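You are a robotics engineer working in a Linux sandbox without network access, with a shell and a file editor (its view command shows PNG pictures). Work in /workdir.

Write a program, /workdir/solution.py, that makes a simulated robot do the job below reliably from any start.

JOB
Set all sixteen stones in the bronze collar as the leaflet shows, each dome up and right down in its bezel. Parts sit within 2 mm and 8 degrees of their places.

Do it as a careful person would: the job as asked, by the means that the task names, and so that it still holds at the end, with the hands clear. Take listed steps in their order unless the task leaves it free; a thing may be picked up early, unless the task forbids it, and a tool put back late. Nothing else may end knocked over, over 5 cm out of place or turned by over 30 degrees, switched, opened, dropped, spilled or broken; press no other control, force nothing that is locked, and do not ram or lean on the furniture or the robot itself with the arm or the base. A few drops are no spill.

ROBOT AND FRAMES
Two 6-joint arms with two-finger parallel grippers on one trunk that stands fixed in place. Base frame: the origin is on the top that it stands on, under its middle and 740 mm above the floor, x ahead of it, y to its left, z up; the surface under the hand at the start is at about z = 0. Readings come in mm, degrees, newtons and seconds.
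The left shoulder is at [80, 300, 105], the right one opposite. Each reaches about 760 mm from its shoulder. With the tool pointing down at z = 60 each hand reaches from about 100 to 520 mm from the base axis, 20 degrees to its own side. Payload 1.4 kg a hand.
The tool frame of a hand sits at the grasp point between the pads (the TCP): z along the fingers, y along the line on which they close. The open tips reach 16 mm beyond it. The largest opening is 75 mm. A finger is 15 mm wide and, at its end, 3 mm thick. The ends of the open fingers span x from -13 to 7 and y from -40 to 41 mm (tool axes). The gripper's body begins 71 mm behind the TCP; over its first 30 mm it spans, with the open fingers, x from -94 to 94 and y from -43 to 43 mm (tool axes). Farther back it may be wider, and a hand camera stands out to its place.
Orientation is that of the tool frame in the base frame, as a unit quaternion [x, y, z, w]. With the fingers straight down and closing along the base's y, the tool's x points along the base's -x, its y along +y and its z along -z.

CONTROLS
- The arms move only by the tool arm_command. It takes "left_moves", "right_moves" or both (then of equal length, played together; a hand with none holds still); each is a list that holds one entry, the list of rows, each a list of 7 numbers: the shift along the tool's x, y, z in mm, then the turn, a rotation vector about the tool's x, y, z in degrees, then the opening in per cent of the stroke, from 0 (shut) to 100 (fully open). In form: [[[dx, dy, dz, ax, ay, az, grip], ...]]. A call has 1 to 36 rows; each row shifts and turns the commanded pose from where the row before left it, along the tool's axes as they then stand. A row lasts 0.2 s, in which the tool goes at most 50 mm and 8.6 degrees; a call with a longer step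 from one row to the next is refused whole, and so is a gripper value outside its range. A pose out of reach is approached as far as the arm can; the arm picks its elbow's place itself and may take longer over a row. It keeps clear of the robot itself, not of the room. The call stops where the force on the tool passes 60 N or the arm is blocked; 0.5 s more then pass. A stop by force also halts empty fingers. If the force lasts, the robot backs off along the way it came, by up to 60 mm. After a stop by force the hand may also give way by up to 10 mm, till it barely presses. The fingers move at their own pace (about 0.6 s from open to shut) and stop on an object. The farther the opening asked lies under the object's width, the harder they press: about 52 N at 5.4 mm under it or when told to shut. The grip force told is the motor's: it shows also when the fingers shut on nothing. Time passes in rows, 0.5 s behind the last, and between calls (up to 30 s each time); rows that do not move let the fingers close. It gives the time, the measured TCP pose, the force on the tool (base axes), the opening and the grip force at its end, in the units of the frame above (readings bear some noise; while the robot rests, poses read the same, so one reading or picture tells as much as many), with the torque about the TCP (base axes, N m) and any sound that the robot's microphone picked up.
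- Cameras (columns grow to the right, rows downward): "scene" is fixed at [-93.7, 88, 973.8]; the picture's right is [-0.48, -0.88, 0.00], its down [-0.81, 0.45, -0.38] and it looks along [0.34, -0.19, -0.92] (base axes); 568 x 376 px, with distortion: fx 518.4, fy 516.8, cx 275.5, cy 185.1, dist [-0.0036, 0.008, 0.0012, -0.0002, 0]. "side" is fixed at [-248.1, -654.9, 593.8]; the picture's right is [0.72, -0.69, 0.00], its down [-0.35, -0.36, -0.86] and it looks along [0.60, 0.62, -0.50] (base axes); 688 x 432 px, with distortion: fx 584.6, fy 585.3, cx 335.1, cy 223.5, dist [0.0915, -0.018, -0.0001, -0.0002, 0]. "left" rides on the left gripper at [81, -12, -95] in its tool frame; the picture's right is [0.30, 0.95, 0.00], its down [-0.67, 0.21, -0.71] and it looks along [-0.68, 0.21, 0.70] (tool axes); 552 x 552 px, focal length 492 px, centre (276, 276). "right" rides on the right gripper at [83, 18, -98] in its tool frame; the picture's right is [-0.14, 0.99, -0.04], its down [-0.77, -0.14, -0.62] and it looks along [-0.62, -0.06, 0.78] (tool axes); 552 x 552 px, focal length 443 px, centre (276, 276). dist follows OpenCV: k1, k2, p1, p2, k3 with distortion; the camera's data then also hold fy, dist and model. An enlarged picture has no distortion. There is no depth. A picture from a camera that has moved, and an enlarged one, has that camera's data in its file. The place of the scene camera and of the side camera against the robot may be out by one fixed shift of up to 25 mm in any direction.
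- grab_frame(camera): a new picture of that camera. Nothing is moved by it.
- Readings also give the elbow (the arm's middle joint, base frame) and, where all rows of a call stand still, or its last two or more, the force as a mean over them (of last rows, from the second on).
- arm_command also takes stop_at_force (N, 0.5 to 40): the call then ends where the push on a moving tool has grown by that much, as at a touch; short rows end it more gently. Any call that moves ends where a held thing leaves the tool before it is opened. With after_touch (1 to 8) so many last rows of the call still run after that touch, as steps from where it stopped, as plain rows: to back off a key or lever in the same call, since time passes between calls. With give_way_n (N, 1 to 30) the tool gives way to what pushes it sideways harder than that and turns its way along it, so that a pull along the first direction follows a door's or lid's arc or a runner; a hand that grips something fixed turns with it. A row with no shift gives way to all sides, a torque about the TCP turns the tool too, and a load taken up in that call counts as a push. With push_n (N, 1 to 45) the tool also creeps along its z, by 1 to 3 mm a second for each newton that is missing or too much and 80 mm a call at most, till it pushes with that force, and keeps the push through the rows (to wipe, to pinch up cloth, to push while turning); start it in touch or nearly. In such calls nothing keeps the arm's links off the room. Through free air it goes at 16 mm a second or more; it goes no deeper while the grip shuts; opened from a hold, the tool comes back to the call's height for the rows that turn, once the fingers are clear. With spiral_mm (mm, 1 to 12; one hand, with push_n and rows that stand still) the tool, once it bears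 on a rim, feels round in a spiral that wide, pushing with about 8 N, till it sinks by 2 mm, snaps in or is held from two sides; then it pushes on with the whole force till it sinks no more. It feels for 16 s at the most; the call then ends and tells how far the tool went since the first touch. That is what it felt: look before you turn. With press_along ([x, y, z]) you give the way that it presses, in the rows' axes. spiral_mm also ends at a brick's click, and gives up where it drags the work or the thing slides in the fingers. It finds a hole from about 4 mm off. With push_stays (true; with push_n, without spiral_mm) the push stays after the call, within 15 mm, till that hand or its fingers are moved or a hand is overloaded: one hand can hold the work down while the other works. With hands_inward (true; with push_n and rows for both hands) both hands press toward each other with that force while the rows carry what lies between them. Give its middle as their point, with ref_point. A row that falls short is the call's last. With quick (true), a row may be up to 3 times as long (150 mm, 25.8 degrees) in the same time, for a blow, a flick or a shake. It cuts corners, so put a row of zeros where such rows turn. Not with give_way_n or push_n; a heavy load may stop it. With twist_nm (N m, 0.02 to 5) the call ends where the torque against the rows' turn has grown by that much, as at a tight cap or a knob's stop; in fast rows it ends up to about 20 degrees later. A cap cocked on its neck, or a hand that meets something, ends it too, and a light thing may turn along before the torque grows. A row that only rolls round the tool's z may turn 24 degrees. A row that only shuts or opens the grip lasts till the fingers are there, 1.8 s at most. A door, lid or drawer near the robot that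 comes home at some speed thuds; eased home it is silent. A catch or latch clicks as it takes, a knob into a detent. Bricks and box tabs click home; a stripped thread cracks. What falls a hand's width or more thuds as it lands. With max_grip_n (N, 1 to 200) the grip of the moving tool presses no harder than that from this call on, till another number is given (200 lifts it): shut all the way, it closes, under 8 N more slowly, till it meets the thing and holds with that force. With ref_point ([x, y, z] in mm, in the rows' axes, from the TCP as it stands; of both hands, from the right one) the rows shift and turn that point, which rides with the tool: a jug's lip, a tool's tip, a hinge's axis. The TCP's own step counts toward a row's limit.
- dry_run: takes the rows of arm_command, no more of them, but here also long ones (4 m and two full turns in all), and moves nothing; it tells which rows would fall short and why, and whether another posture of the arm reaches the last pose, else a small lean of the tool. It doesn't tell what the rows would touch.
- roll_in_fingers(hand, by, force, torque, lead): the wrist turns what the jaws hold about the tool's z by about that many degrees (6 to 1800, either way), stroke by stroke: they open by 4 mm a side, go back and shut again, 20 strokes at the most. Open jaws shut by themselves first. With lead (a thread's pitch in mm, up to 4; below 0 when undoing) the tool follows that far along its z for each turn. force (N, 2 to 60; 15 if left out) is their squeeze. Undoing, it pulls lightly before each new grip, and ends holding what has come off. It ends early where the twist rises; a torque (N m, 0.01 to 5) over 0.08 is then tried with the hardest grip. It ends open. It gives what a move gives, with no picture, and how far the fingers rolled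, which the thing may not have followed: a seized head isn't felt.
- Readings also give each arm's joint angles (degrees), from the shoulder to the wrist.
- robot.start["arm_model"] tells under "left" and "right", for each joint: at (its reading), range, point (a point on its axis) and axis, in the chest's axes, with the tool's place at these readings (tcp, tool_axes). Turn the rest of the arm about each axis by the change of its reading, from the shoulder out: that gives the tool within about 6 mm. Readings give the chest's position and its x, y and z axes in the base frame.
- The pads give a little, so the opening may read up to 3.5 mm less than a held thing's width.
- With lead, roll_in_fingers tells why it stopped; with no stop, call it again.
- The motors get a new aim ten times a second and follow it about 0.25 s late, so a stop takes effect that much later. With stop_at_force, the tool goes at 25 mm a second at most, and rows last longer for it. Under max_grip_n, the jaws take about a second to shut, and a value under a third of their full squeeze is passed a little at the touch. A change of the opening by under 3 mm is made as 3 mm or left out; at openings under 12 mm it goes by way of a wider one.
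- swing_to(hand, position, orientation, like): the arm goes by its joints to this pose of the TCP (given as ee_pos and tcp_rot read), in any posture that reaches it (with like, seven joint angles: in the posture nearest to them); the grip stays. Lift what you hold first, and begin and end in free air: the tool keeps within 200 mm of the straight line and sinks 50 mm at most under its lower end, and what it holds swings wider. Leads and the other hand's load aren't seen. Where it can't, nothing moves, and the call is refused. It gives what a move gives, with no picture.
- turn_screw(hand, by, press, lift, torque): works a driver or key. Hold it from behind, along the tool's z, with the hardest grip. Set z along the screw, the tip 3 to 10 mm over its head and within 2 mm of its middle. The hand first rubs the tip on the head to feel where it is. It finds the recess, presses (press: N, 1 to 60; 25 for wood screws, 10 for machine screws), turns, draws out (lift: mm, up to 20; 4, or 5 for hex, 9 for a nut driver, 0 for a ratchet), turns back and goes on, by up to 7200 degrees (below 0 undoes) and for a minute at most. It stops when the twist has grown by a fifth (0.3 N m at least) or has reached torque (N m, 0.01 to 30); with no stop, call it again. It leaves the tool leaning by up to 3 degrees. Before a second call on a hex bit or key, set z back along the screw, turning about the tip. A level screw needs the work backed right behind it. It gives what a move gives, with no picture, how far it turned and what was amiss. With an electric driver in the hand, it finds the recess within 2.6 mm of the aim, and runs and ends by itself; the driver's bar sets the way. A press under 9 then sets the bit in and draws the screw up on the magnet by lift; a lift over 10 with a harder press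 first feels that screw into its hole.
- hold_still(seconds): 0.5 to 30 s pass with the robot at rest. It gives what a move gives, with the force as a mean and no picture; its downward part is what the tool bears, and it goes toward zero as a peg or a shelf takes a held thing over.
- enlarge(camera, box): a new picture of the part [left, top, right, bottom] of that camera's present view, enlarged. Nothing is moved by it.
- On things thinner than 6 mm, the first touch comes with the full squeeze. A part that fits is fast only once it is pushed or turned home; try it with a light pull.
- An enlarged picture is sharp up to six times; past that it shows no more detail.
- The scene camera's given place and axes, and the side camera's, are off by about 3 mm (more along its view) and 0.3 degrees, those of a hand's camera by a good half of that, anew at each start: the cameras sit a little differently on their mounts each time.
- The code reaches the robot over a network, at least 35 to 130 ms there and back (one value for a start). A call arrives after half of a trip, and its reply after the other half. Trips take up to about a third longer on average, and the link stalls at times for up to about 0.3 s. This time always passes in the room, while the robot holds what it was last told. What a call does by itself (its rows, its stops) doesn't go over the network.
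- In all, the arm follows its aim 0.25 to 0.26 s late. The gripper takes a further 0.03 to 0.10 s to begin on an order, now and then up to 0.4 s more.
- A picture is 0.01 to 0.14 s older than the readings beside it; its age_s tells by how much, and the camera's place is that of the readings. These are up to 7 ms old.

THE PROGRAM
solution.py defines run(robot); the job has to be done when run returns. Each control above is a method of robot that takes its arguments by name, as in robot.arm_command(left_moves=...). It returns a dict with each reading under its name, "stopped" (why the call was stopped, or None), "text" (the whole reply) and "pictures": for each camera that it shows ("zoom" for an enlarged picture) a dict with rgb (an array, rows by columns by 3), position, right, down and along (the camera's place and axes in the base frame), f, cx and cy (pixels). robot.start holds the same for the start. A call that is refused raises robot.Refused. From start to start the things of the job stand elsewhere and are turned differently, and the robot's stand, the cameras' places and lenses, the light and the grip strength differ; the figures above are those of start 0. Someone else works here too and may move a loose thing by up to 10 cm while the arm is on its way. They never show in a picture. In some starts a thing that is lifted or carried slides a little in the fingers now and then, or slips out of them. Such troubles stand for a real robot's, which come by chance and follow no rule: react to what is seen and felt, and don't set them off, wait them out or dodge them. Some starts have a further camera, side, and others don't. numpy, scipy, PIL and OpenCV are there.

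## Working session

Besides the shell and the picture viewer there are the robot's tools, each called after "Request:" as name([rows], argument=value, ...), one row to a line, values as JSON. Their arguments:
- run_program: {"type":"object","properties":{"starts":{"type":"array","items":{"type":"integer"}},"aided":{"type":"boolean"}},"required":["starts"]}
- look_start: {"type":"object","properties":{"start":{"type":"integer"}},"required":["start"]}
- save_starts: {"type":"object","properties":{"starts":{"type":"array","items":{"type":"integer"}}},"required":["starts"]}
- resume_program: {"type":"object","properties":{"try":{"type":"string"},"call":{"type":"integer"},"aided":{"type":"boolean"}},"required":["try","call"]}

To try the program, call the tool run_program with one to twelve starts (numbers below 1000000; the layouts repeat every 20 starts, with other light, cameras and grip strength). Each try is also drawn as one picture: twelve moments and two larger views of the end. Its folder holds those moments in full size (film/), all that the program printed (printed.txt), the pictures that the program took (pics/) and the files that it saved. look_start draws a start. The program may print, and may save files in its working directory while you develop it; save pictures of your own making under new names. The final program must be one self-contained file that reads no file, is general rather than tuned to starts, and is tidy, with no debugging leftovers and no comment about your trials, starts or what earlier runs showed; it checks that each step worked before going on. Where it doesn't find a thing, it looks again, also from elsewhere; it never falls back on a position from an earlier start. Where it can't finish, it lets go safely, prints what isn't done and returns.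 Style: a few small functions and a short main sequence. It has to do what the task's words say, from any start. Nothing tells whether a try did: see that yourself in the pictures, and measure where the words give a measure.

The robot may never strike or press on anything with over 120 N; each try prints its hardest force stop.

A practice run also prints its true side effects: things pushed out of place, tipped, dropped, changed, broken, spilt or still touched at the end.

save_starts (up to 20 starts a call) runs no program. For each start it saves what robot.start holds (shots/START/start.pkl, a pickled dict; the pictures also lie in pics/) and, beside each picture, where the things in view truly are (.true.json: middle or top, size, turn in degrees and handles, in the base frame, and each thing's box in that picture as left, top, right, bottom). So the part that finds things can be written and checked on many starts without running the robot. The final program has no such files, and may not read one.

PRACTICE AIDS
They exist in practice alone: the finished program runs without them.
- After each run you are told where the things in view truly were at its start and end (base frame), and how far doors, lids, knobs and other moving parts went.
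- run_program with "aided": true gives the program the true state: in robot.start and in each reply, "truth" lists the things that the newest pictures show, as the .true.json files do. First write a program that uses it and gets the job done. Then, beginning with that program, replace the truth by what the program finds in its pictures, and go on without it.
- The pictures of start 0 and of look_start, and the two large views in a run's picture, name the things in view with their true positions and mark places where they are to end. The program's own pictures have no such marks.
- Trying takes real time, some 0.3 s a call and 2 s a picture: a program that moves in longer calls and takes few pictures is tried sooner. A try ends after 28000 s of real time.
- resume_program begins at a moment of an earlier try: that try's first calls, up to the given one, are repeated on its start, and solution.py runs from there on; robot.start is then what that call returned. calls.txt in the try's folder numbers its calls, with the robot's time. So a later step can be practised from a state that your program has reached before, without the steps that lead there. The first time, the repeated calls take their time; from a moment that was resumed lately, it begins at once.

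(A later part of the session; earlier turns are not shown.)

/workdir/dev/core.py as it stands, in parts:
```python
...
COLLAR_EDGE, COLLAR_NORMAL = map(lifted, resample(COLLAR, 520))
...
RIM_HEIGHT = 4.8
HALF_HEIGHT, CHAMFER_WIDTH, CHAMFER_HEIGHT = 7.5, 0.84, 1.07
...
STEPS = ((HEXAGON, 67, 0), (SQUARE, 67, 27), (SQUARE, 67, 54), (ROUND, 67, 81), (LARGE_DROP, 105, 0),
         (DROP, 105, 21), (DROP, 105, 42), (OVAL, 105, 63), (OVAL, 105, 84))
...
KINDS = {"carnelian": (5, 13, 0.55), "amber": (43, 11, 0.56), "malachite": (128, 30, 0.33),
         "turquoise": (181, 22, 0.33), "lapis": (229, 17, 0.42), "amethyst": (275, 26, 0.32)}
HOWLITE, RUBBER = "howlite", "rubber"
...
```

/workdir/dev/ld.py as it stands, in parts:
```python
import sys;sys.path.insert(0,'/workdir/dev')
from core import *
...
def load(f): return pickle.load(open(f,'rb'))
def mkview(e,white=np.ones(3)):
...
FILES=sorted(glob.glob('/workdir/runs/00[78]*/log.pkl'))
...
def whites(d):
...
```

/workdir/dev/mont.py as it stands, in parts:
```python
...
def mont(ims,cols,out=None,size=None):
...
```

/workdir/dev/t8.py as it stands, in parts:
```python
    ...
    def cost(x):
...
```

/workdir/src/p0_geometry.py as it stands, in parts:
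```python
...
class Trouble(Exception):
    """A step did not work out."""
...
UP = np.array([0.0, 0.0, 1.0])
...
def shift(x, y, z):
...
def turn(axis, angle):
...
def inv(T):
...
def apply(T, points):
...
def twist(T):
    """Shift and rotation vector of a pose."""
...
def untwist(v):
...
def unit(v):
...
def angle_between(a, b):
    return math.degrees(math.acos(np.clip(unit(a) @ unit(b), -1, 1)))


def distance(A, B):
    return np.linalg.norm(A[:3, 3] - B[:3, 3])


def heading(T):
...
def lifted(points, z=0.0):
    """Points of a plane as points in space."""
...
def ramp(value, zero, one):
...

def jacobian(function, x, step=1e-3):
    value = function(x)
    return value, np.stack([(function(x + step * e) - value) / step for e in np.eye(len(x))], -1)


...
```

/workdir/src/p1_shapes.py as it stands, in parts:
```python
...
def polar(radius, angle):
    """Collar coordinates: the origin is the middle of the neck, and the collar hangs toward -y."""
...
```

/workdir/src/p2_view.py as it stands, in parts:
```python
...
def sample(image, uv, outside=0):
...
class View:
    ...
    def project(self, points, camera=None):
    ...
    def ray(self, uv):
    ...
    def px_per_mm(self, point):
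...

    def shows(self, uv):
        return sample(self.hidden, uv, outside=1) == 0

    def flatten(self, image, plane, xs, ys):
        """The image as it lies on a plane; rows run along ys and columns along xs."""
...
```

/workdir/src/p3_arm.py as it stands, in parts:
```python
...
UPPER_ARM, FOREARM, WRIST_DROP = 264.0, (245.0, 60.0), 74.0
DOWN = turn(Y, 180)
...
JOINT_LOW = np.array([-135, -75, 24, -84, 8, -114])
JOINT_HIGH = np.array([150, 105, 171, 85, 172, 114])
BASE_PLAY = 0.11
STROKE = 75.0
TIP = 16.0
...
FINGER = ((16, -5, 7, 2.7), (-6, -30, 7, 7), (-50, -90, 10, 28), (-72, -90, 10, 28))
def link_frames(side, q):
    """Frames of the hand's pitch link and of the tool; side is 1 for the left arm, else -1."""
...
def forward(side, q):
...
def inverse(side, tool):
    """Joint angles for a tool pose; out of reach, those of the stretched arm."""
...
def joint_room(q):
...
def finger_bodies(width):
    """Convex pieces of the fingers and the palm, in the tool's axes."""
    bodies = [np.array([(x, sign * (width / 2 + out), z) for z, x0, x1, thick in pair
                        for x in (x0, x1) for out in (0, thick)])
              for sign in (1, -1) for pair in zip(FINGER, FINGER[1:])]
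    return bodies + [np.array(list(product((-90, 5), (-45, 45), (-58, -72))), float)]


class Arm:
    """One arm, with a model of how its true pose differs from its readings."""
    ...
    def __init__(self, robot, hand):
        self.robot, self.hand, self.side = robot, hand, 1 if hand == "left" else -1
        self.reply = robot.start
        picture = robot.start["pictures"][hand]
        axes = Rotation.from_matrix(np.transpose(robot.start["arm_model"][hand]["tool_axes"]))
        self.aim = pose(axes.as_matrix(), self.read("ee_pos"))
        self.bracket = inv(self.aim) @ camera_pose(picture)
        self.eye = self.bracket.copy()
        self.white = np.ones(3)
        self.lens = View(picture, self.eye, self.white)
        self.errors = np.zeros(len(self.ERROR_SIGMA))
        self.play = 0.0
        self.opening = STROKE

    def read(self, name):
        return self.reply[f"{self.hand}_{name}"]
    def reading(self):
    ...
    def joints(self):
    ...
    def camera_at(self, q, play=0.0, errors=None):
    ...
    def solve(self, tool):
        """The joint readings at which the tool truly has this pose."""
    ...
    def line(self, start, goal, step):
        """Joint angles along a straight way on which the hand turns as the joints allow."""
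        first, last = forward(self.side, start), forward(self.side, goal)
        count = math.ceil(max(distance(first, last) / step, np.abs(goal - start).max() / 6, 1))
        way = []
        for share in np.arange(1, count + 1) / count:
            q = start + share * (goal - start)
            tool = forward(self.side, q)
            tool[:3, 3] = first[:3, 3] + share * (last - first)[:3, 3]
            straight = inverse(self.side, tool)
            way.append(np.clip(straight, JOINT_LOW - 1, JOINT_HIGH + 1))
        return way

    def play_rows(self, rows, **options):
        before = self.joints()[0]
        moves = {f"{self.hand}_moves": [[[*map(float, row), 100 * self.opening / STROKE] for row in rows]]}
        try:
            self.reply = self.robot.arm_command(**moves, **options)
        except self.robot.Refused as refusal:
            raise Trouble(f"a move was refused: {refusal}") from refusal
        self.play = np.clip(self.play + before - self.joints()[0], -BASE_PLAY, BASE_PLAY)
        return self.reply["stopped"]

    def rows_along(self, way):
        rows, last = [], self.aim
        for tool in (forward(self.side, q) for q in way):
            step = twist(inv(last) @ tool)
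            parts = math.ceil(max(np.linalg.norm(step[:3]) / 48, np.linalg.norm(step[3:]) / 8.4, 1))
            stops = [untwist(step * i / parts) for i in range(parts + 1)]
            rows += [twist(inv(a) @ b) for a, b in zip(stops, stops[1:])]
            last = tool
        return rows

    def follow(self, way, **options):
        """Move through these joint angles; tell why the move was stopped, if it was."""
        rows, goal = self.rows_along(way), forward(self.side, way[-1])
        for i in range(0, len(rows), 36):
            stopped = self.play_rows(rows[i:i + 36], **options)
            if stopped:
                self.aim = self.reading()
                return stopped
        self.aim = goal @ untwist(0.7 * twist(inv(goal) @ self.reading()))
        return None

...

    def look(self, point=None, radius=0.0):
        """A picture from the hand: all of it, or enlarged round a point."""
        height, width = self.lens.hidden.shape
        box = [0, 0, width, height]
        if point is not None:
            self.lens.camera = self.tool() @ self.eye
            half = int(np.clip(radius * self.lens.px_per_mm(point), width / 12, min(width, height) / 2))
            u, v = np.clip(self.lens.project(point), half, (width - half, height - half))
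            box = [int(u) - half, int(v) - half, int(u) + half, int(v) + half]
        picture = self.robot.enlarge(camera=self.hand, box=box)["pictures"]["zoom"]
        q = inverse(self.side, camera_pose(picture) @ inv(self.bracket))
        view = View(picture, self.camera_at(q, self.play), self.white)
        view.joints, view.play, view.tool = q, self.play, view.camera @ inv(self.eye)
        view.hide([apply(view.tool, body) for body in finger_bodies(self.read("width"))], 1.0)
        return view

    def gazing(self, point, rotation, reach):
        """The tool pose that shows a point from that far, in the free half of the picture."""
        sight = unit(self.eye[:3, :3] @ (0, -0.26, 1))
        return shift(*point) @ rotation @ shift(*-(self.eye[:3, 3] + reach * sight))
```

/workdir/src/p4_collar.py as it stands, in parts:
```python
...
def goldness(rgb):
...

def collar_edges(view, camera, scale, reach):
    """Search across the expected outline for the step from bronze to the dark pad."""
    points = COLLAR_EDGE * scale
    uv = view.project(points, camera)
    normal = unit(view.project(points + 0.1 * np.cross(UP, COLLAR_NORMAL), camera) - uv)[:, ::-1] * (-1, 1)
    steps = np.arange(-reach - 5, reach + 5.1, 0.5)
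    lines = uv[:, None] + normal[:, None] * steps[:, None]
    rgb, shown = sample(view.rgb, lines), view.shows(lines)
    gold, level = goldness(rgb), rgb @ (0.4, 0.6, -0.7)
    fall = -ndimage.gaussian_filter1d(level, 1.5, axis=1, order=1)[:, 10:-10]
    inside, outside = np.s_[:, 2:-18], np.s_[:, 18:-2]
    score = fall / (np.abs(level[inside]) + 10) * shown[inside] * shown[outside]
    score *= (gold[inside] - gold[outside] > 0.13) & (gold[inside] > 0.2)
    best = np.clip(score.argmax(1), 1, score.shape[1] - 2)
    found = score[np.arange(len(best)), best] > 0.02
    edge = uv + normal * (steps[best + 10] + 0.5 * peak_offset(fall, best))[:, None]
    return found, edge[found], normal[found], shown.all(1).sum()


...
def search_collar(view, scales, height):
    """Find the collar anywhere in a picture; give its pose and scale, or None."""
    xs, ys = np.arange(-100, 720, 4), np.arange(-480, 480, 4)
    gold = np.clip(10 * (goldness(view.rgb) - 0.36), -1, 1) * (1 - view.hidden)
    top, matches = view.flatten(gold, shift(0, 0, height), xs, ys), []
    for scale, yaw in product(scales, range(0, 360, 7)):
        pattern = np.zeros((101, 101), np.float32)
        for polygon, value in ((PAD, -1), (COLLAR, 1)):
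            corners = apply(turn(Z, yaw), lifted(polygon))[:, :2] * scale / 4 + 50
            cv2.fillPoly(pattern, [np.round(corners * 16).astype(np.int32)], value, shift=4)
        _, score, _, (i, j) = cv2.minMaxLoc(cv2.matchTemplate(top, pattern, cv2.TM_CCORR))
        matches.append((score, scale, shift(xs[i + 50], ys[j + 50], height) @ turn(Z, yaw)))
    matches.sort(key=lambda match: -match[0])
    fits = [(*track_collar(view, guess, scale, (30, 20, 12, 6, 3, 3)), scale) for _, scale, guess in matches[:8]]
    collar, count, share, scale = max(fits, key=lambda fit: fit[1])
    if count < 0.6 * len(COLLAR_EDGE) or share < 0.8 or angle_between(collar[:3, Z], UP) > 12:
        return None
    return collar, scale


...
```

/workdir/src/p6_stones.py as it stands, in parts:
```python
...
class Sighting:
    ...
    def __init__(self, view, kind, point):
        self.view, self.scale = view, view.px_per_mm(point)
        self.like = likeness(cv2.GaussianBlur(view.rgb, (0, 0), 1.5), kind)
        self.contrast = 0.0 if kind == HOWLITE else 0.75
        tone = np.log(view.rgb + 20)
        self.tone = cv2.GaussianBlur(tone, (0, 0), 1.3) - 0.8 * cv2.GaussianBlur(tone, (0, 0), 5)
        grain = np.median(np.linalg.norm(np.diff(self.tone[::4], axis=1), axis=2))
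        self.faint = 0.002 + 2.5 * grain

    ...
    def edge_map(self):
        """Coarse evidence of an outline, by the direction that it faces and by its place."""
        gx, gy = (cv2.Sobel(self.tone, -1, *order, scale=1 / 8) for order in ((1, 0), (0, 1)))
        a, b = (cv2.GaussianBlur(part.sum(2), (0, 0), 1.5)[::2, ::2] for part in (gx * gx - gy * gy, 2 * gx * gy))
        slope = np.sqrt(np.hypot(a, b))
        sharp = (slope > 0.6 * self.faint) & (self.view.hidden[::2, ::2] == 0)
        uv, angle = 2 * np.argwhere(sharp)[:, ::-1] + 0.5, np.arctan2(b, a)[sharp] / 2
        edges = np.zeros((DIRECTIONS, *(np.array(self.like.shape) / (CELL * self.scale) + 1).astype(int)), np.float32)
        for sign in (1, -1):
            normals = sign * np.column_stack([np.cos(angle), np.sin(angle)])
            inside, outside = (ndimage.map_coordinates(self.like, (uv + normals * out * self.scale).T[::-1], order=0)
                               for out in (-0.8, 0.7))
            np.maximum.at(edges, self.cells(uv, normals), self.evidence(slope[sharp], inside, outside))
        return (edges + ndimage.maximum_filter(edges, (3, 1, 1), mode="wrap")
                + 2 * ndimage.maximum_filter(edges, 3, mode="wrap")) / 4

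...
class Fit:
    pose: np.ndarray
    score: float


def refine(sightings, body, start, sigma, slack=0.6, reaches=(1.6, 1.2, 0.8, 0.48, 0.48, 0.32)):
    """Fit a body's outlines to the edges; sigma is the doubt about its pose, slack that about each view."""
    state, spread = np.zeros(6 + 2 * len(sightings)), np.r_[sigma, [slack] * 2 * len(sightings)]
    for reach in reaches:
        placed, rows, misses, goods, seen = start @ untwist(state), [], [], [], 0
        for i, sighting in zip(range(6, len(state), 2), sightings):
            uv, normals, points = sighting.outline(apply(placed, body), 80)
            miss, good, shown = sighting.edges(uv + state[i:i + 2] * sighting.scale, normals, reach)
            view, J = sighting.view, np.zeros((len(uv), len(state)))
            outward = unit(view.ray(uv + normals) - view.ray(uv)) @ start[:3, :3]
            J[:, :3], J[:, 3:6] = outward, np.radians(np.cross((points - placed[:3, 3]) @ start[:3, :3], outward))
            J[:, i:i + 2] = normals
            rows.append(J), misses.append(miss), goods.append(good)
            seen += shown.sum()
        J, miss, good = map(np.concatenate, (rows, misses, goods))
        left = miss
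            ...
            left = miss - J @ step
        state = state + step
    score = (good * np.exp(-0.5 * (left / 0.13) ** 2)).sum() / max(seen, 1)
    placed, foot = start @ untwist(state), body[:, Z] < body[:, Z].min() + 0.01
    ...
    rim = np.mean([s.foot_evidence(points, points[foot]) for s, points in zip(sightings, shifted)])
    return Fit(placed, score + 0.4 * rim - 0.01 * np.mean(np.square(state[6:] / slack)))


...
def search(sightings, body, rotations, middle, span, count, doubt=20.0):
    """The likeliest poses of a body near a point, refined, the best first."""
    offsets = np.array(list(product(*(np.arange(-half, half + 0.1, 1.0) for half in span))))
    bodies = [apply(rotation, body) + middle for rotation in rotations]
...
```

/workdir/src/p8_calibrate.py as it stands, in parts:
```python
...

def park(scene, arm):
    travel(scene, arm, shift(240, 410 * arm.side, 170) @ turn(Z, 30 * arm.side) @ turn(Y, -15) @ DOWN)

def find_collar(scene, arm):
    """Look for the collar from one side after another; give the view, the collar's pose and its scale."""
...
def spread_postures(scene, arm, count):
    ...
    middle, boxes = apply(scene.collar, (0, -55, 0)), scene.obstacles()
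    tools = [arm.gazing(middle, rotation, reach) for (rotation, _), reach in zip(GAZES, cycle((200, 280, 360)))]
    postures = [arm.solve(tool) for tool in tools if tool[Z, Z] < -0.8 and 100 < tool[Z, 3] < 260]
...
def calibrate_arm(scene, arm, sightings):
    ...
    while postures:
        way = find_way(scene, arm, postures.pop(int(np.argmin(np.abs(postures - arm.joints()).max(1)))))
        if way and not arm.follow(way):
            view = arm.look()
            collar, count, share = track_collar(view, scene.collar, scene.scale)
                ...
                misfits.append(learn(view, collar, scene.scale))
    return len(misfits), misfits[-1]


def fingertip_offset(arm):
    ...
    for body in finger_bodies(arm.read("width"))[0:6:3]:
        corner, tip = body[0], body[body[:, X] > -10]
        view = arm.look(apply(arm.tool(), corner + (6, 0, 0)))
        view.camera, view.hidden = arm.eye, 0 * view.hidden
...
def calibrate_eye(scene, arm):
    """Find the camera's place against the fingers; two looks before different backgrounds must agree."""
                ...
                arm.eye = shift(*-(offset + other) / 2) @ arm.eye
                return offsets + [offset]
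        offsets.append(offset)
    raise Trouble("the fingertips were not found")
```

View /workdir/out/m.png

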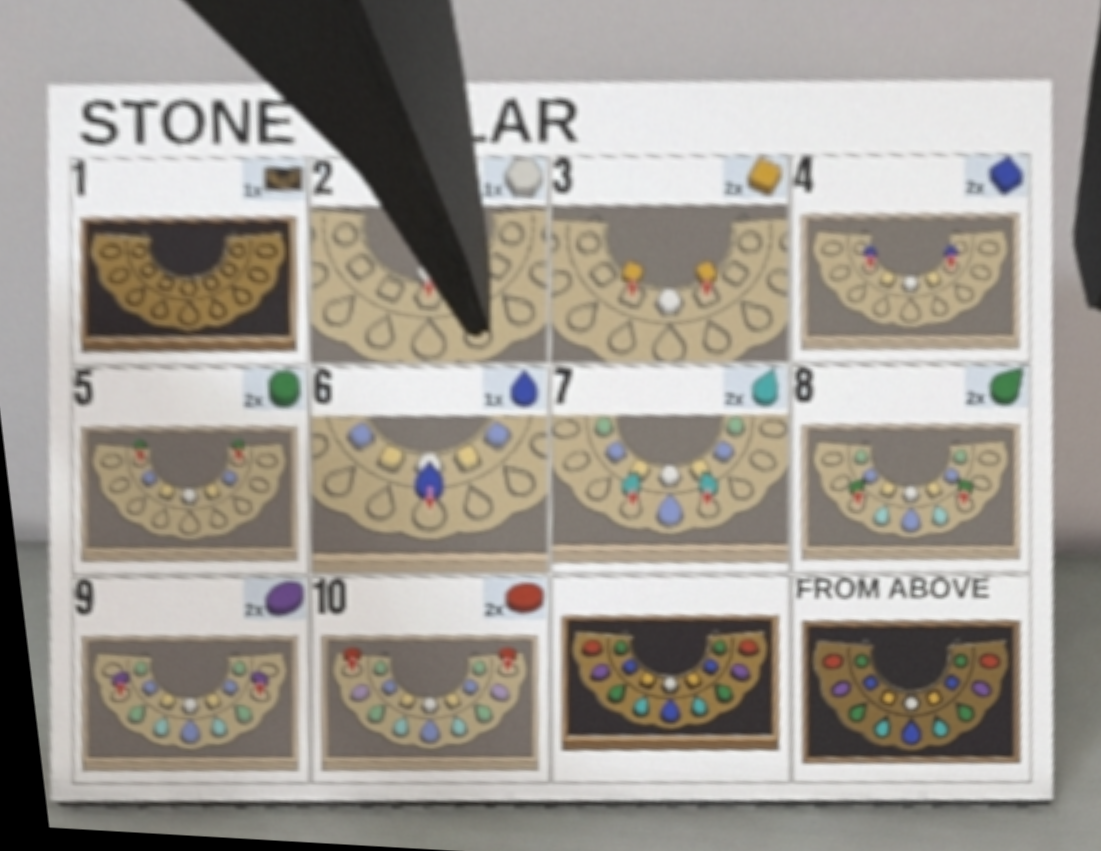

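```bash
cd /workdir && git init -q . 2>/dev/null; mv src/p7_scene.py src/p5_scene.py; mv src/p8_calibrate.py src/p7_calibrate.py
cat > src/p5_scene.py <<'E'
# ---------------------------------------------------------------- the bench, and ways through it

COLLAR_HEIGHT, PAD_DEPTH, TRAY_HEIGHT = 31.2, 1.5, 9.0
BLOCK_LOW, BLOCK_HIGH = np.array([-145, -148, -COLLAR_HEIGHT]), np.array([145, 42, -PAD_DEPTH])
CARRY_HEIGHT = 88.0


@dataclass(eq=False)
class Stone:
    kind: str
    cut: Cut
    pose: np.ndarray


@dataclass(eq=False)
class Bezel:
    """A place for a stone; the seat is the set stone's pose in the collar's axes."""
    kind: str
    cut: Cut
    seat: np.ndarray
    filled: bool = False


class Scene:
    """What is known of the bench; the leaflet is given a wide berth until it has been seen."""

    def __init__(self, robot):
        self.arms = [Arm(robot, "left"), Arm(robot, "right")]
        self.working = None
        self.collar, self.scale = None, 1.0
        self.leaflet = box(shift(400, 0, 0) @ turn(Y, 20), (0, -270, 0), (200, 270, 400))
        self.trays, self.stones, self.bezels = [], [], []

    def table(self):
        return 0.0 if self.collar is None else self.collar[Z, 3] - COLLAR_HEIGHT * self.scale

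    def body(self, cut):
        return cut.body * self.scale

    def block(self):
        if self.collar is None:
            return box(np.eye(4), (90, -290, 0), (470, 230, 50))
        return box(self.collar, BLOCK_LOW * self.scale, BLOCK_HIGH * self.scale)

    def furniture(self):
        """The leaflet, the mast and the feet of the arms."""
        floor = shift(0, 0, self.table())
        feet = [box(floor @ shift(60, y, 0), (-40, -half, 0), (40, half, top))
                for y in (300, -300) for half, top in ((102, 20), (40, 70))]
        return [self.leaflet, box(floor, (-55, -55, 0), (55, 55, 110)), box(floor, (-90, -25, 0), (25, 25, 900)), *feet]

    def obstacles(self, *without):
        boxes = [box(shift(0, 0, self.table()), (-500, -900, -100), (900, 900, -1)), self.block()]
        boxes += [bounds(stone.pose, self.body(stone.cut)) for stone in self.stones if stone not in without]
        for bezel in (bezel for bezel in self.bezels if bezel not in without):
            top = HALF_HEIGHT if bezel.filled else RIM_HEIGHT - HALF_HEIGHT
            boxes.append(bounds(self.collar @ bezel.seat, np.minimum(bezel.cut.body, (99, 99, top)) * self.scale))
        return boxes + self.trays + self.furniture()

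    def ground(self, points):
        """The points, let down on the table, a tray or the block."""
        points = lifted(np.asarray(points)[:, :2], self.table() + 2)
        on_tray = gaps(points, self.trays) < 0 if self.trays else False
        height = np.where(gaps(points, [self.block()]) < 0, COLLAR_HEIGHT - PAD_DEPTH, TRAY_HEIGHT * on_tray)
        return points + np.outer(height * self.scale - 2, UP)

    def nearest_arms(self, point):
        return sorted(self.arms, key=lambda arm: -arm.side * point[Y] - 80 * (arm is self.working))


def finger_points():
    zs, *columns = np.array(FINGER[::-1], float).T
    levels = [(z, *(np.interp(z, zs, c) for c in columns)) for z in (16, 11, 5, -3, -14, -30, -50, -72)]
    return np.array([(x, y, z) for z, x0, x1, thick in levels for x in np.linspace(x0, x1, 4) for y in (0, thick)])


FINGER_POINTS = finger_points()


def clearance(arm, q, width, boxes):
    """The least room that the hand and its load have at these joint angles, from the boxes and the robot."""
    camera = arm.camera_at(q)
    tool, pitch = camera @ inv(arm.eye), link_frames(arm.side, q)[0]
    finger = FINGER_POINTS + (0, width / 2, 0)
    local = np.vstack([finger, finger * (1, -1, 1), (-44, 0, -100), (20, 0, -105)])
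    points = np.vstack([apply(tool, local), camera[:3, 3], apply(pitch, [(0, 0, 0), (65, 0, 0), (0, 0, 74)])])
    radii = np.r_[0.06 * (TIP - local[:-2, Z]), 50, 20, 24, 45, 48, 55]
    shoulder = shift(60, 300 * arm.side, 105) @ turn(Z, -arm.side * q[0]) @ shift(20, 0, 0)
    robot = [box(shoulder, (-62, -46, -110), (36, 46, 36)),
             box(shoulder @ turn(Y, q[1]), (-34, -40, 0), (34, 40, UPPER_ARM)),
             box(shift(60, -300 * arm.side, 0) @ turn(Z, -30 * arm.side), (-50, -60, 70), (300, 60, 500))]
    return (gaps(points, boxes + robot) - radii).min()


def find_way(scene, arm, goal):
    """Joint angles of a free way to the goal: straight, over the top, or by the middle of the arm's range."""
    start, boxes = inverse(arm.side, arm.aim), scene.obstacles(arm.load)
    width = max(arm.opening, arm.read("width"))
    ends = [(forward(arm.side, q), clearance(arm, q, width, boxes)) for q in (start, goal)]

    def free(q):
        tool = forward(arm.side, q)
        needed = min(room - 2.5 + 0.12 * distance(tool, end) for end, room in ends)
        return clearance(arm, q, width, boxes) > min(needed, 20 if arm.load else 14)

    def raised(q, height, over=None):
        tool = arm.camera_at(q) @ inv(arm.eye)
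        tool[:3, 3] = *(tool[:2, 3] if over is None else over), max(tool[Z, 3], scene.table() + height)
        return np.clip(arm.solve(tool), JOINT_LOW, JOINT_HIGH)

    def detours():
        yield []
        for x, height in product((None, 280, 220, 340), CARRY_HEIGHT + np.array([0, 25, 60, 100])):
            middle = [] if x is None else [raised(q, height, (x, 220 * arm.side)) for q in (start, goal)]
            yield [raised(start, height), *middle, raised(goal, height)]
            if middle:
                yield middle

    for detour in detours():
        stops = [start, *detour, goal]
        way = [q for a, b in zip(stops, stops[1:]) if np.abs(a - b).max() > 0.05 for q in arm.line(a, b, 25)]
        if all(map(free, way)):
            return way or [goal]
    return None


def parking(arm):
    return shift(250, 410 * arm.side, 170) @ turn(Z, 30 * arm.side) @ turn(Y, -15) @ DOWN


def reach_posture(scene, arm, q):
    """Go to these joint angles, with the other arm out of the way; tell whether there was a way."""
    way = find_way(scene, arm, q)
    if way is None:
        return False
    if scene.working not in (None, arm):
        travel(scene, scene.working, parking(scene.working))
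    scene.working = arm
    arm.follow(way)
    return True


def travel(scene, arm, tool):
    if not reach_posture(scene, arm, np.clip(arm.solve(tool), JOINT_LOW, JOINT_HIGH)):
        raise Trouble("there is no free way for the hand")


GAZES = np.array([turn(Z, yaw) @ turn(Y, pitch) @ turn(X, lean) @ DOWN for yaw, pitch, lean in
                  product(range(-180, 180, 15), range(-60, 31, 10), (-25, -12, 0, 12, 25))])


def blocked(point, sights, boxes):
    """How much of a stone at this point is hidden from each direction, from 0 to 1."""
    probes = point + sights[:, None] * np.array([12, 18, 26, 36, 50, 70, 100, 140])[:, None]
    return ramp(gaps(probes.reshape(-1, 3), boxes).reshape(len(sights), -1).min(1), 8, -4)


def aim_camera(scene, arm, point, reach, cost):
    """Bring the camera to face a point; cost rates the directions from the point to the camera."""
    boxes, now, options = scene.obstacles(arm.load), arm.joints(), []
    ratings = cost(GAZES[:, :3, :3] @ -arm.sight()) + 12 * np.abs(GAZES[:, Z, Y])
    for i in np.argsort(ratings):
        if len(options) > 7 and ratings[i] > min(option[0] for option in options):
            break
        tool = arm.gazing(point, GAZES[i], reach)
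        if joint_room(inverse(arm.side, tool)) > -6:
            q = arm.solve(tool)
            if joint_room(q) > 0 and clearance(arm, q, STROKE, boxes) > 18:
                options.append((ratings[i] + 0.08 * np.abs(q - now).max(), q))
    return any(reach_posture(scene, arm, q) for _, q in sorted(options, key=lambda option: option[0])[:8])


def toward(direction):
    return lambda sights: angle_between(sights, np.asarray(direction, float))


E
python - <<'E'
def sub(p,*prs):
    s=open(p).read()
    for a,b in prs:
        assert a in s,(p,a)
        s=s.replace(a,b)
    open(p,'w').write(s)
def between(p,a,b,new):
    s=open(p).read();i=s.index(a);j=s.index(b,i) if b else len(s);open(p,'w').write(s[:i]+new+s[j:])
open('/workdir/dev/ed.py','w').write('''
def sub(p,*prs):
    p='/workdir/src/'+p;s=open(p).read()
    for a,b in prs:
        assert a in s,(p,a)
        s=s.replace(a,b)
    open(p,'w').write(s)
def between(p,a,b,new):
    p='/workdir/src/'+p;s=open(p).read();i=s.index(a);j=s.index(b,i) if b else len(s);open(p,'w').write(s[:i]+new+s[j:])
''')
import sys;sys.path.insert(0,'/workdir/dev')
from ed import *
sub('p0_geometry.py',("    return math.degrees(math.acos(np.clip(unit(a) @ unit(b), -1, 1)))","    return np.degrees(np.arccos(np.clip(unit(a) @ unit(b), -1, 1)))"),
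("def distance(A, B):","def tilt(T):\n    return angle_between(T[:3, Z], UP)\n\n\ndef distance(A, B):"),
("def jacobian(",'''def grid(*axes):
    return np.array(list(product(*axes)), float)


def box(frame, low, high):
    """An obstacle: the transform into its own axes, and its half size."""
    low, high = np.asarray(low, float), np.asarray(high, float)
    return inv(frame @ shift(*(low + high) / 2)), (high - low) / 2


def bounds(frame, points):
    return box(frame, points.min(0), points.max(0))


def gaps(points, boxes):
    """Distance of each point from the nearest box, negative inside."""
    frames, halves = (np.array(column) for column in zip(*boxes))
    over = np.abs(frames[:, :3, :3] @ points.T + frames[:, :3, 3:]) - halves[..., None]
    return (np.sqrt(np.square(np.maximum(over, 0)).sum(1)) + np.minimum(over.max(1), 0)).min(0)


def ranges(origin, rays, boxes):
    """How far each ray goes till it meets a box."""
    nearest = np.full(len(rays), 1e4)
    for frame, half in boxes:
        walls = (np.array([[-1], [1]]) * half - apply(frame, origin))[..., None] / (frame[:3, :3] @ rays.T + 1e-9)
        enters, leaves = walls.min(0).max(0), walls.max(0).min(0)
        nearest = np.where((0 < enters) & (enters < np.minimum(leaves, nearest)), enters, nearest)
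    return nearest


def jacobian('''))
sub('p2_view.py',("    def shows(self, uv):",'''    def hide_boxes(self, boxes, within=5e3, above=-1e3):
        """Hide those parts of the boxes that lie within a range of the camera and above a height."""
        rows, columns = self.hidden.shape
        rays = self.ray(grid(np.arange(0.5, 92) * rows / 92, np.arange(0.5, 92) * columns / 92)[:, ::-1])
        reach = ranges(self.camera[:3, 3], rays, boxes)
        mask = (reach < within) & (self.camera[Z, 3] + reach * rays[:, Z] > above)
        self.hidden |= cv2.resize(cv2.dilate(mask.reshape(92, 92).astype(np.uint8), None), (columns, rows))

    def shows(self, uv):'''))
between('p3_arm.py','    def play_rows','    def rows_along','''    def play_rows(self, rows, **options):
        before = self.joints()[0]
        moves = {f"{self.hand}_moves": [[[*map(float, row), 100 * self.opening / STROKE] for row in rows]]}
        try:
            self.reply = self.robot.arm_command(**moves, **options)
        except self.robot.Refused as refusal:
            raise Trouble(f"a move was refused: {refusal}") from refusal
        self.play = np.clip(self.play + before - self.joints()[0], -BASE_PLAY, BASE_PLAY)
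        if self.reply["stopped"]:
            self.aim = self.reading()
            raise Trouble(f"a move was stopped: {self.reply['stopped']}")

''')
between('p3_arm.py','    def follow','    def look','''    def follow(self, way):
        """Move through these joint angles; most of what the soft joints leave over is made up in the next move."""
        rows, goal = self.rows_along(way), forward(self.side, way[-1])
        for i in range(0, len(rows), 36):
            self.play_rows(rows[i:i + 36])
        miss = twist(inv(goal) @ self.reading())
        if np.linalg.norm(miss[:3]) > 25 or np.linalg.norm(miss[3:]) > 7:
            self.aim = self.reading()
            raise Trouble("a move fell short")
        self.aim = goal @ untwist(0.7 * miss)

    def go(self, tool, step=8.0):
        goal = np.clip(self.solve(tool), JOINT_LOW - 2, JOINT_HIGH + 2)
        self.follow(self.line(inverse(self.side, self.aim), goal, step))

    def settle(self, tool, within):
        """Go to a pose, and again while the tool rests too far off; tell how far off it ends."""
        for _ in range(3):
            self.go(tool)
            if distance(self.tool(), tool) < within:
                break
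        return distance(self.tool(), tool)

    def set_opening(self, width, force=200):
        self.opening = float(np.clip(width, 0, STROKE))
        self.play_rows(np.zeros((2, 6)), max_grip_n=force)
        return self.read("width")

''')
between('p3_arm.py','    def gazing',None,'''    def sight(self):
        """The line of sight through the half of the picture that is free of the fingers, in the tool's axes."""
        return unit(self.eye[:3, :3] @ (0, -0.26, 1))

    def gazing(self, point, rotation, reach):
        return shift(*point) @ rotation @ shift(*-(self.eye[:3, 3] + reach * self.sight()))


''')
sub('p3_arm.py',("        self.opening = STROKE\n","        self.opening = STROKE\n        self.load, self.held = None, None\n"),("JOINT_LOW - 1, JOINT_HIGH + 1","JOINT_LOW - 2, JOINT_HIGH + 2"),
("np.array(list(product((-90, 5), (-45, 45), (-58, -72))), float)","grid((-90, 5), (-45, 45), (-58, -72))"))
sub('p4_collar.py',("    score *= (gold[inside] - gold[outside] > 0.13) & (gold[inside] > 0.2)\n","    typical = np.percentile(gold[shown], 75) if shown.any() else 1.0\n    score *= (gold[inside] - gold[outside] > 0.35 * typical) & (gold[inside] > 0.55 * typical)\n"),
("    gold = np.clip(10 * (goldness(view.rgb) - 0.36), -1, 1) * (1 - view.hidden)\n","    gold = goldness(view.rgb) * (1 - view.hidden)\n"),
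("        _, score, _, (i, j)","        for sign in (1, -1):\n            pattern[pattern == sign] /= (pattern == sign).sum()\n        _, score, _, (i, j)"),
("    normal = unit(view.project(points + 0.1 * np.cross(UP, COLLAR_NORMAL), camera) - uv)[:, ::-1] * (-1, 1)\n","    normal = edge_normals(view, points, COLLAR_NORMAL, camera)\n"),
("def collar_edges(",'''def edge_normals(view, points, normals, camera=None):
    """The normals of level edges, as they lie in the picture."""
    along = view.project(points + 0.1 * np.cross(UP, normals), camera) - view.project(points, camera)
    return unit(along)[:, ::-1] * (-1, 1)


def collar_edges('''))
between('p7_calibrate.py','def park','def find_collar','')
sub('p7_calibrate.py',("for (rotation, _), reach in","for rotation, reach in"),
('''        way = find_way(scene, arm, postures.pop(int(np.argmin(np.abs(postures - arm.joints()).max(1)))))
        if way and not arm.follow(way):
''','''        if reach_posture(scene, arm, postures.pop(int(np.argmin(np.abs(postures - arm.joints()).max(1))))):
'''),("    return len(misfits), misfits[-1]\n",'''    if len(misfits) < 6 or misfits[-1] > 6:
        raise Trouble(f"the {arm.hand} arm could not be calibrated")
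'''),("corner, tip = body[0], body[body[:, X] > -10]","corner, tip = body[2], body[body[:, X] > -10]"),("corner + (6, 0, 0)","corner"),("                return offsets + [offset]\n","                return\n"))
sub('p6_stones.py',("        self.contrast = 0.0 if kind == HOWLITE else 0.75\n","        self.contrast = 0.75 * ramp(self.like.mean(), 0.4, 0.25)\n"),
("np.array(list(product(*(np.arange(-half, half + 0.1, 1.0) for half in span))))","grid(*(np.arange(-half, half + 0.1) for half in span))"),
(".sum() / max(seen, 1)",".sum() / max(seen, 0.4 * len(good))"),
("    score: float\n","    score: float\n    seen: float\n"),("np.square(state[6:] / slack)))","np.square(state[6:] / slack)), seen / len(good))"))
E
cat >> src/p7_calibrate.py <<'E'
def calibrate(scene):
    sightings = []
    for arm in scene.arms:
        arm.go(parking(arm), 30)
    for arm in scene.arms:
        calibrate_arm(scene, arm, sightings)
        calibrate_eye(scene, arm)


# ---------------------------------------------------------------- the leaflet

LEAFLET_WIDTH, LEAFLET_HEIGHT, LEAFLET_LEAN = 420, 300, 30
# On the sheet, from the middle of its lower edge: each panel's top left corner, and the plan in the last one.
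PANELS = np.array([(-202 + 101 * column, 271 - 88 * row) for row in range(3) for column in range(4)])
STEP_ICON, PLAN_ORIGIN, PLAN_SCALE = np.array([90.2, -9.0]), np.array([151.7, 62.0]), 0.32


def locate_leaflet(scene, views):
    """The sheet's pose, from the pattern of its panels."""
    xs, ys = np.arange(-500, 500, 2.0), np.arange(0, 272, 2.0)
    pattern = np.zeros((len(ys), LEAFLET_WIDTH // 2 + 1), np.float32)
    for number, (x, y) in enumerate((PANELS + (LEAFLET_WIDTH // 2, 0)) // 2):
        pattern[y - 41:y - 11, x + 3:x + 49] = 2 if number in (0, 10, 11) else 1
    pattern -= pattern.mean()
    levels = [np.log(view.rgb[..., 2] + 10) for view in views]
    inks = [(ndimage.grey_closing(level, 120) - level) * (1 - view.hidden) for view, level in zip(views, levels)]

    def match(x, yaw):
        sheet = shift(x, 0, scene.table() + 2) @ turn(Z, yaw - 90) @ turn(X, 90 - LEAFLET_LEAN)
        ink = sum(view.flatten(ink, sheet, xs, ys) for view, ink in zip(views, inks))
        scores = cv2.matchTemplate(ink, pattern, cv2.TM_CCORR)[0]
        return scores.max(), x, yaw, sheet @ shift(xs[scores.argmax()] + LEAFLET_WIDTH / 2, 0, 0)

    x, yaw = 470, 0
    for step, count in ((10, 11), (3, 3), (1, 2)):
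        steps = step * np.arange(-count, count + 1)
        _, x, yaw, sheet = max((match(x + a, yaw + b / 4) for a, b in product(steps, steps)), key=lambda m: m[0])
    return sheet


def printed_kind(views, point, size):
    """The kind of stone whose colour is printed at a point, or None."""
    for view in views:
        uv = view.project(point) + view.px_per_mm(point) * size * grid(*[np.linspace(-1, 1, 5)] * 2)[None]
        if view.shows(uv).all():
            hue, saturation, _ = cv2.cvtColor(np.median(sample(view.rgb, uv), 1)[None], cv2.COLOR_RGB2HSV)[0, 0]
            nearest = min(KINDS, key=lambda kind: abs((hue - KINDS[kind][0] + 180) % 360 - 180))
            return nearest if saturation > 0.25 else HOWLITE
    return None


def printed_bezels(scene, views, sheet):
    """The bezels in the order of the steps; empty unless the steps and the plan agree."""
    plan, ordered = [], []
    for cut, radius, angle in STEPS:
        for angle in sorted({angle, -angle}):
            kind = printed_kind(views, apply(sheet, lifted(PLAN_ORIGIN + PLAN_SCALE * polar(radius, angle))), 1)
            plan.append(Bezel(kind, cut, turn(Z, angle) @ shift(0, -radius * scene.scale, HALF_HEIGHT * scene.scale)))
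    for (cut, _, angle), panel in zip(STEPS, PANELS[1:]):
        kind = printed_kind(views, apply(sheet, lifted(panel + STEP_ICON)), 3)
        step = [bezel for bezel in plan if kind and (bezel.kind, bezel.cut) == (kind, cut) and bezel not in ordered]
        if len(step) != (2 if angle else 1):
            return []
        ordered += step
    return ordered


def paper_white(view):
    pixels = cv2.blur(view.rgb, (3, 3)).reshape(-1, 3)
    pixels = pixels[pixels.max(1) < 250]
    white = np.median(pixels[pixels.min(1) >= np.percentile(pixels.min(1), 93)], 0)
    return white / white.mean()


def read_leaflet(scene):
    """Find the leaflet, balance the cameras on its paper, and read which stone goes where, and when."""
    views, middle = [], np.array([530.0, -20, 110])
    for aside, arm in product((0.35, 0.15, 0.6), scene.arms[::-1]):
        if not aim_camera(scene, arm, middle, 480, toward((-1, aside * arm.side, 0.5))):
            continue
        arm.white = np.ones(3)
        arm.white = paper_white(arm.look())
        views.append(arm.look())
        sheet = locate_leaflet(scene, views)
        middle = apply(sheet, (0, LEAFLET_HEIGHT * 0.4, 0))
        close = arm.look(apply(sheet, lifted(PLAN_ORIGIN)), 80)
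        scene.bezels = printed_bezels(scene, [close] + views[::-1], sheet)
        if scene.bezels and len(views) > 1:
            scene.leaflet = box(sheet, (-LEAFLET_WIDTH / 2 - 3, -10, -150), (LEAFLET_WIDTH / 2 + 3, LEAFLET_HEIGHT, 3))
            return
    raise Trouble("the leaflet could not be read")


E
sh build.sh
cat > dev/t18.py <<'E'
from ld import *
ims=[];SC=[]
for f in FILES:
    d=load(f);W=whites(d);sc=Scene.__new__(Scene);sc.collar=d['collar'];sc.scale=d['scale']*1.0093;sc.trays=[];sc.stones=[]
    vs=[mkview(e,W[e['hand']]) for e in d['log'] if e['tag']=='leaflet' and e['hand']=='right']
    t=time.time();sh=locate_leaflet(sc,vs);sc.bezels=b=printed_bezels(sc,vs,sh)
    print(f[-10:-8],sh[:3,3],heading(sh)+90,round(time.time()-t,1),[x.kind[:3] for x in b[::2]])
    sc.leaflet=box(sh,(-213,-10,-150),(213,300,3));SC.append(dict(collar=sc.collar,scale=sc.scale,leaflet=sc.leaflet))
    im=vs[0].flatten(vs[0].rgb,sh,np.arange(-220,220.),np.arange(310,-10.,-1)).clip(0,255).astype(np.uint8)[:,:,::-1].copy()
    for p in list(PANELS[1:10]+STEP_ICON)+[PLAN_ORIGIN+PLAN_SCALE*polar(r,s*a) for c,r,a in STEPS for s in(1,-1)]: cv2.circle(im,(round(p[0]+220),round(310-p[1])),0,(255,255,255),1)
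    ims.append(im)
pickle.dump(SC,open('out/sc.pkl','wb'))
mont(ims,3,'out/m.png',560)
E
python dev/t18.py
```

```text
t1 [498.22 -33.95   1.73] -3.0 4.0 []
t0 [456.27  25.73   5.41] 8.25 3.9 []
11 [447.52 -57.98   2.04] 1.5 4.0 []
13 [510.07  63.93  -1.87] -2.75 4.0 []
16 [449.32 -78.     1.06] -0.5 3.8 []
17 [449.16  -4.    -2.96] 2.25 3.9 []
t3 [480.7   65.96  -3.13] 2.0 3.9 []
t9 [ 463.83 -133.14   -1.98] -6.5 4.0 []
```

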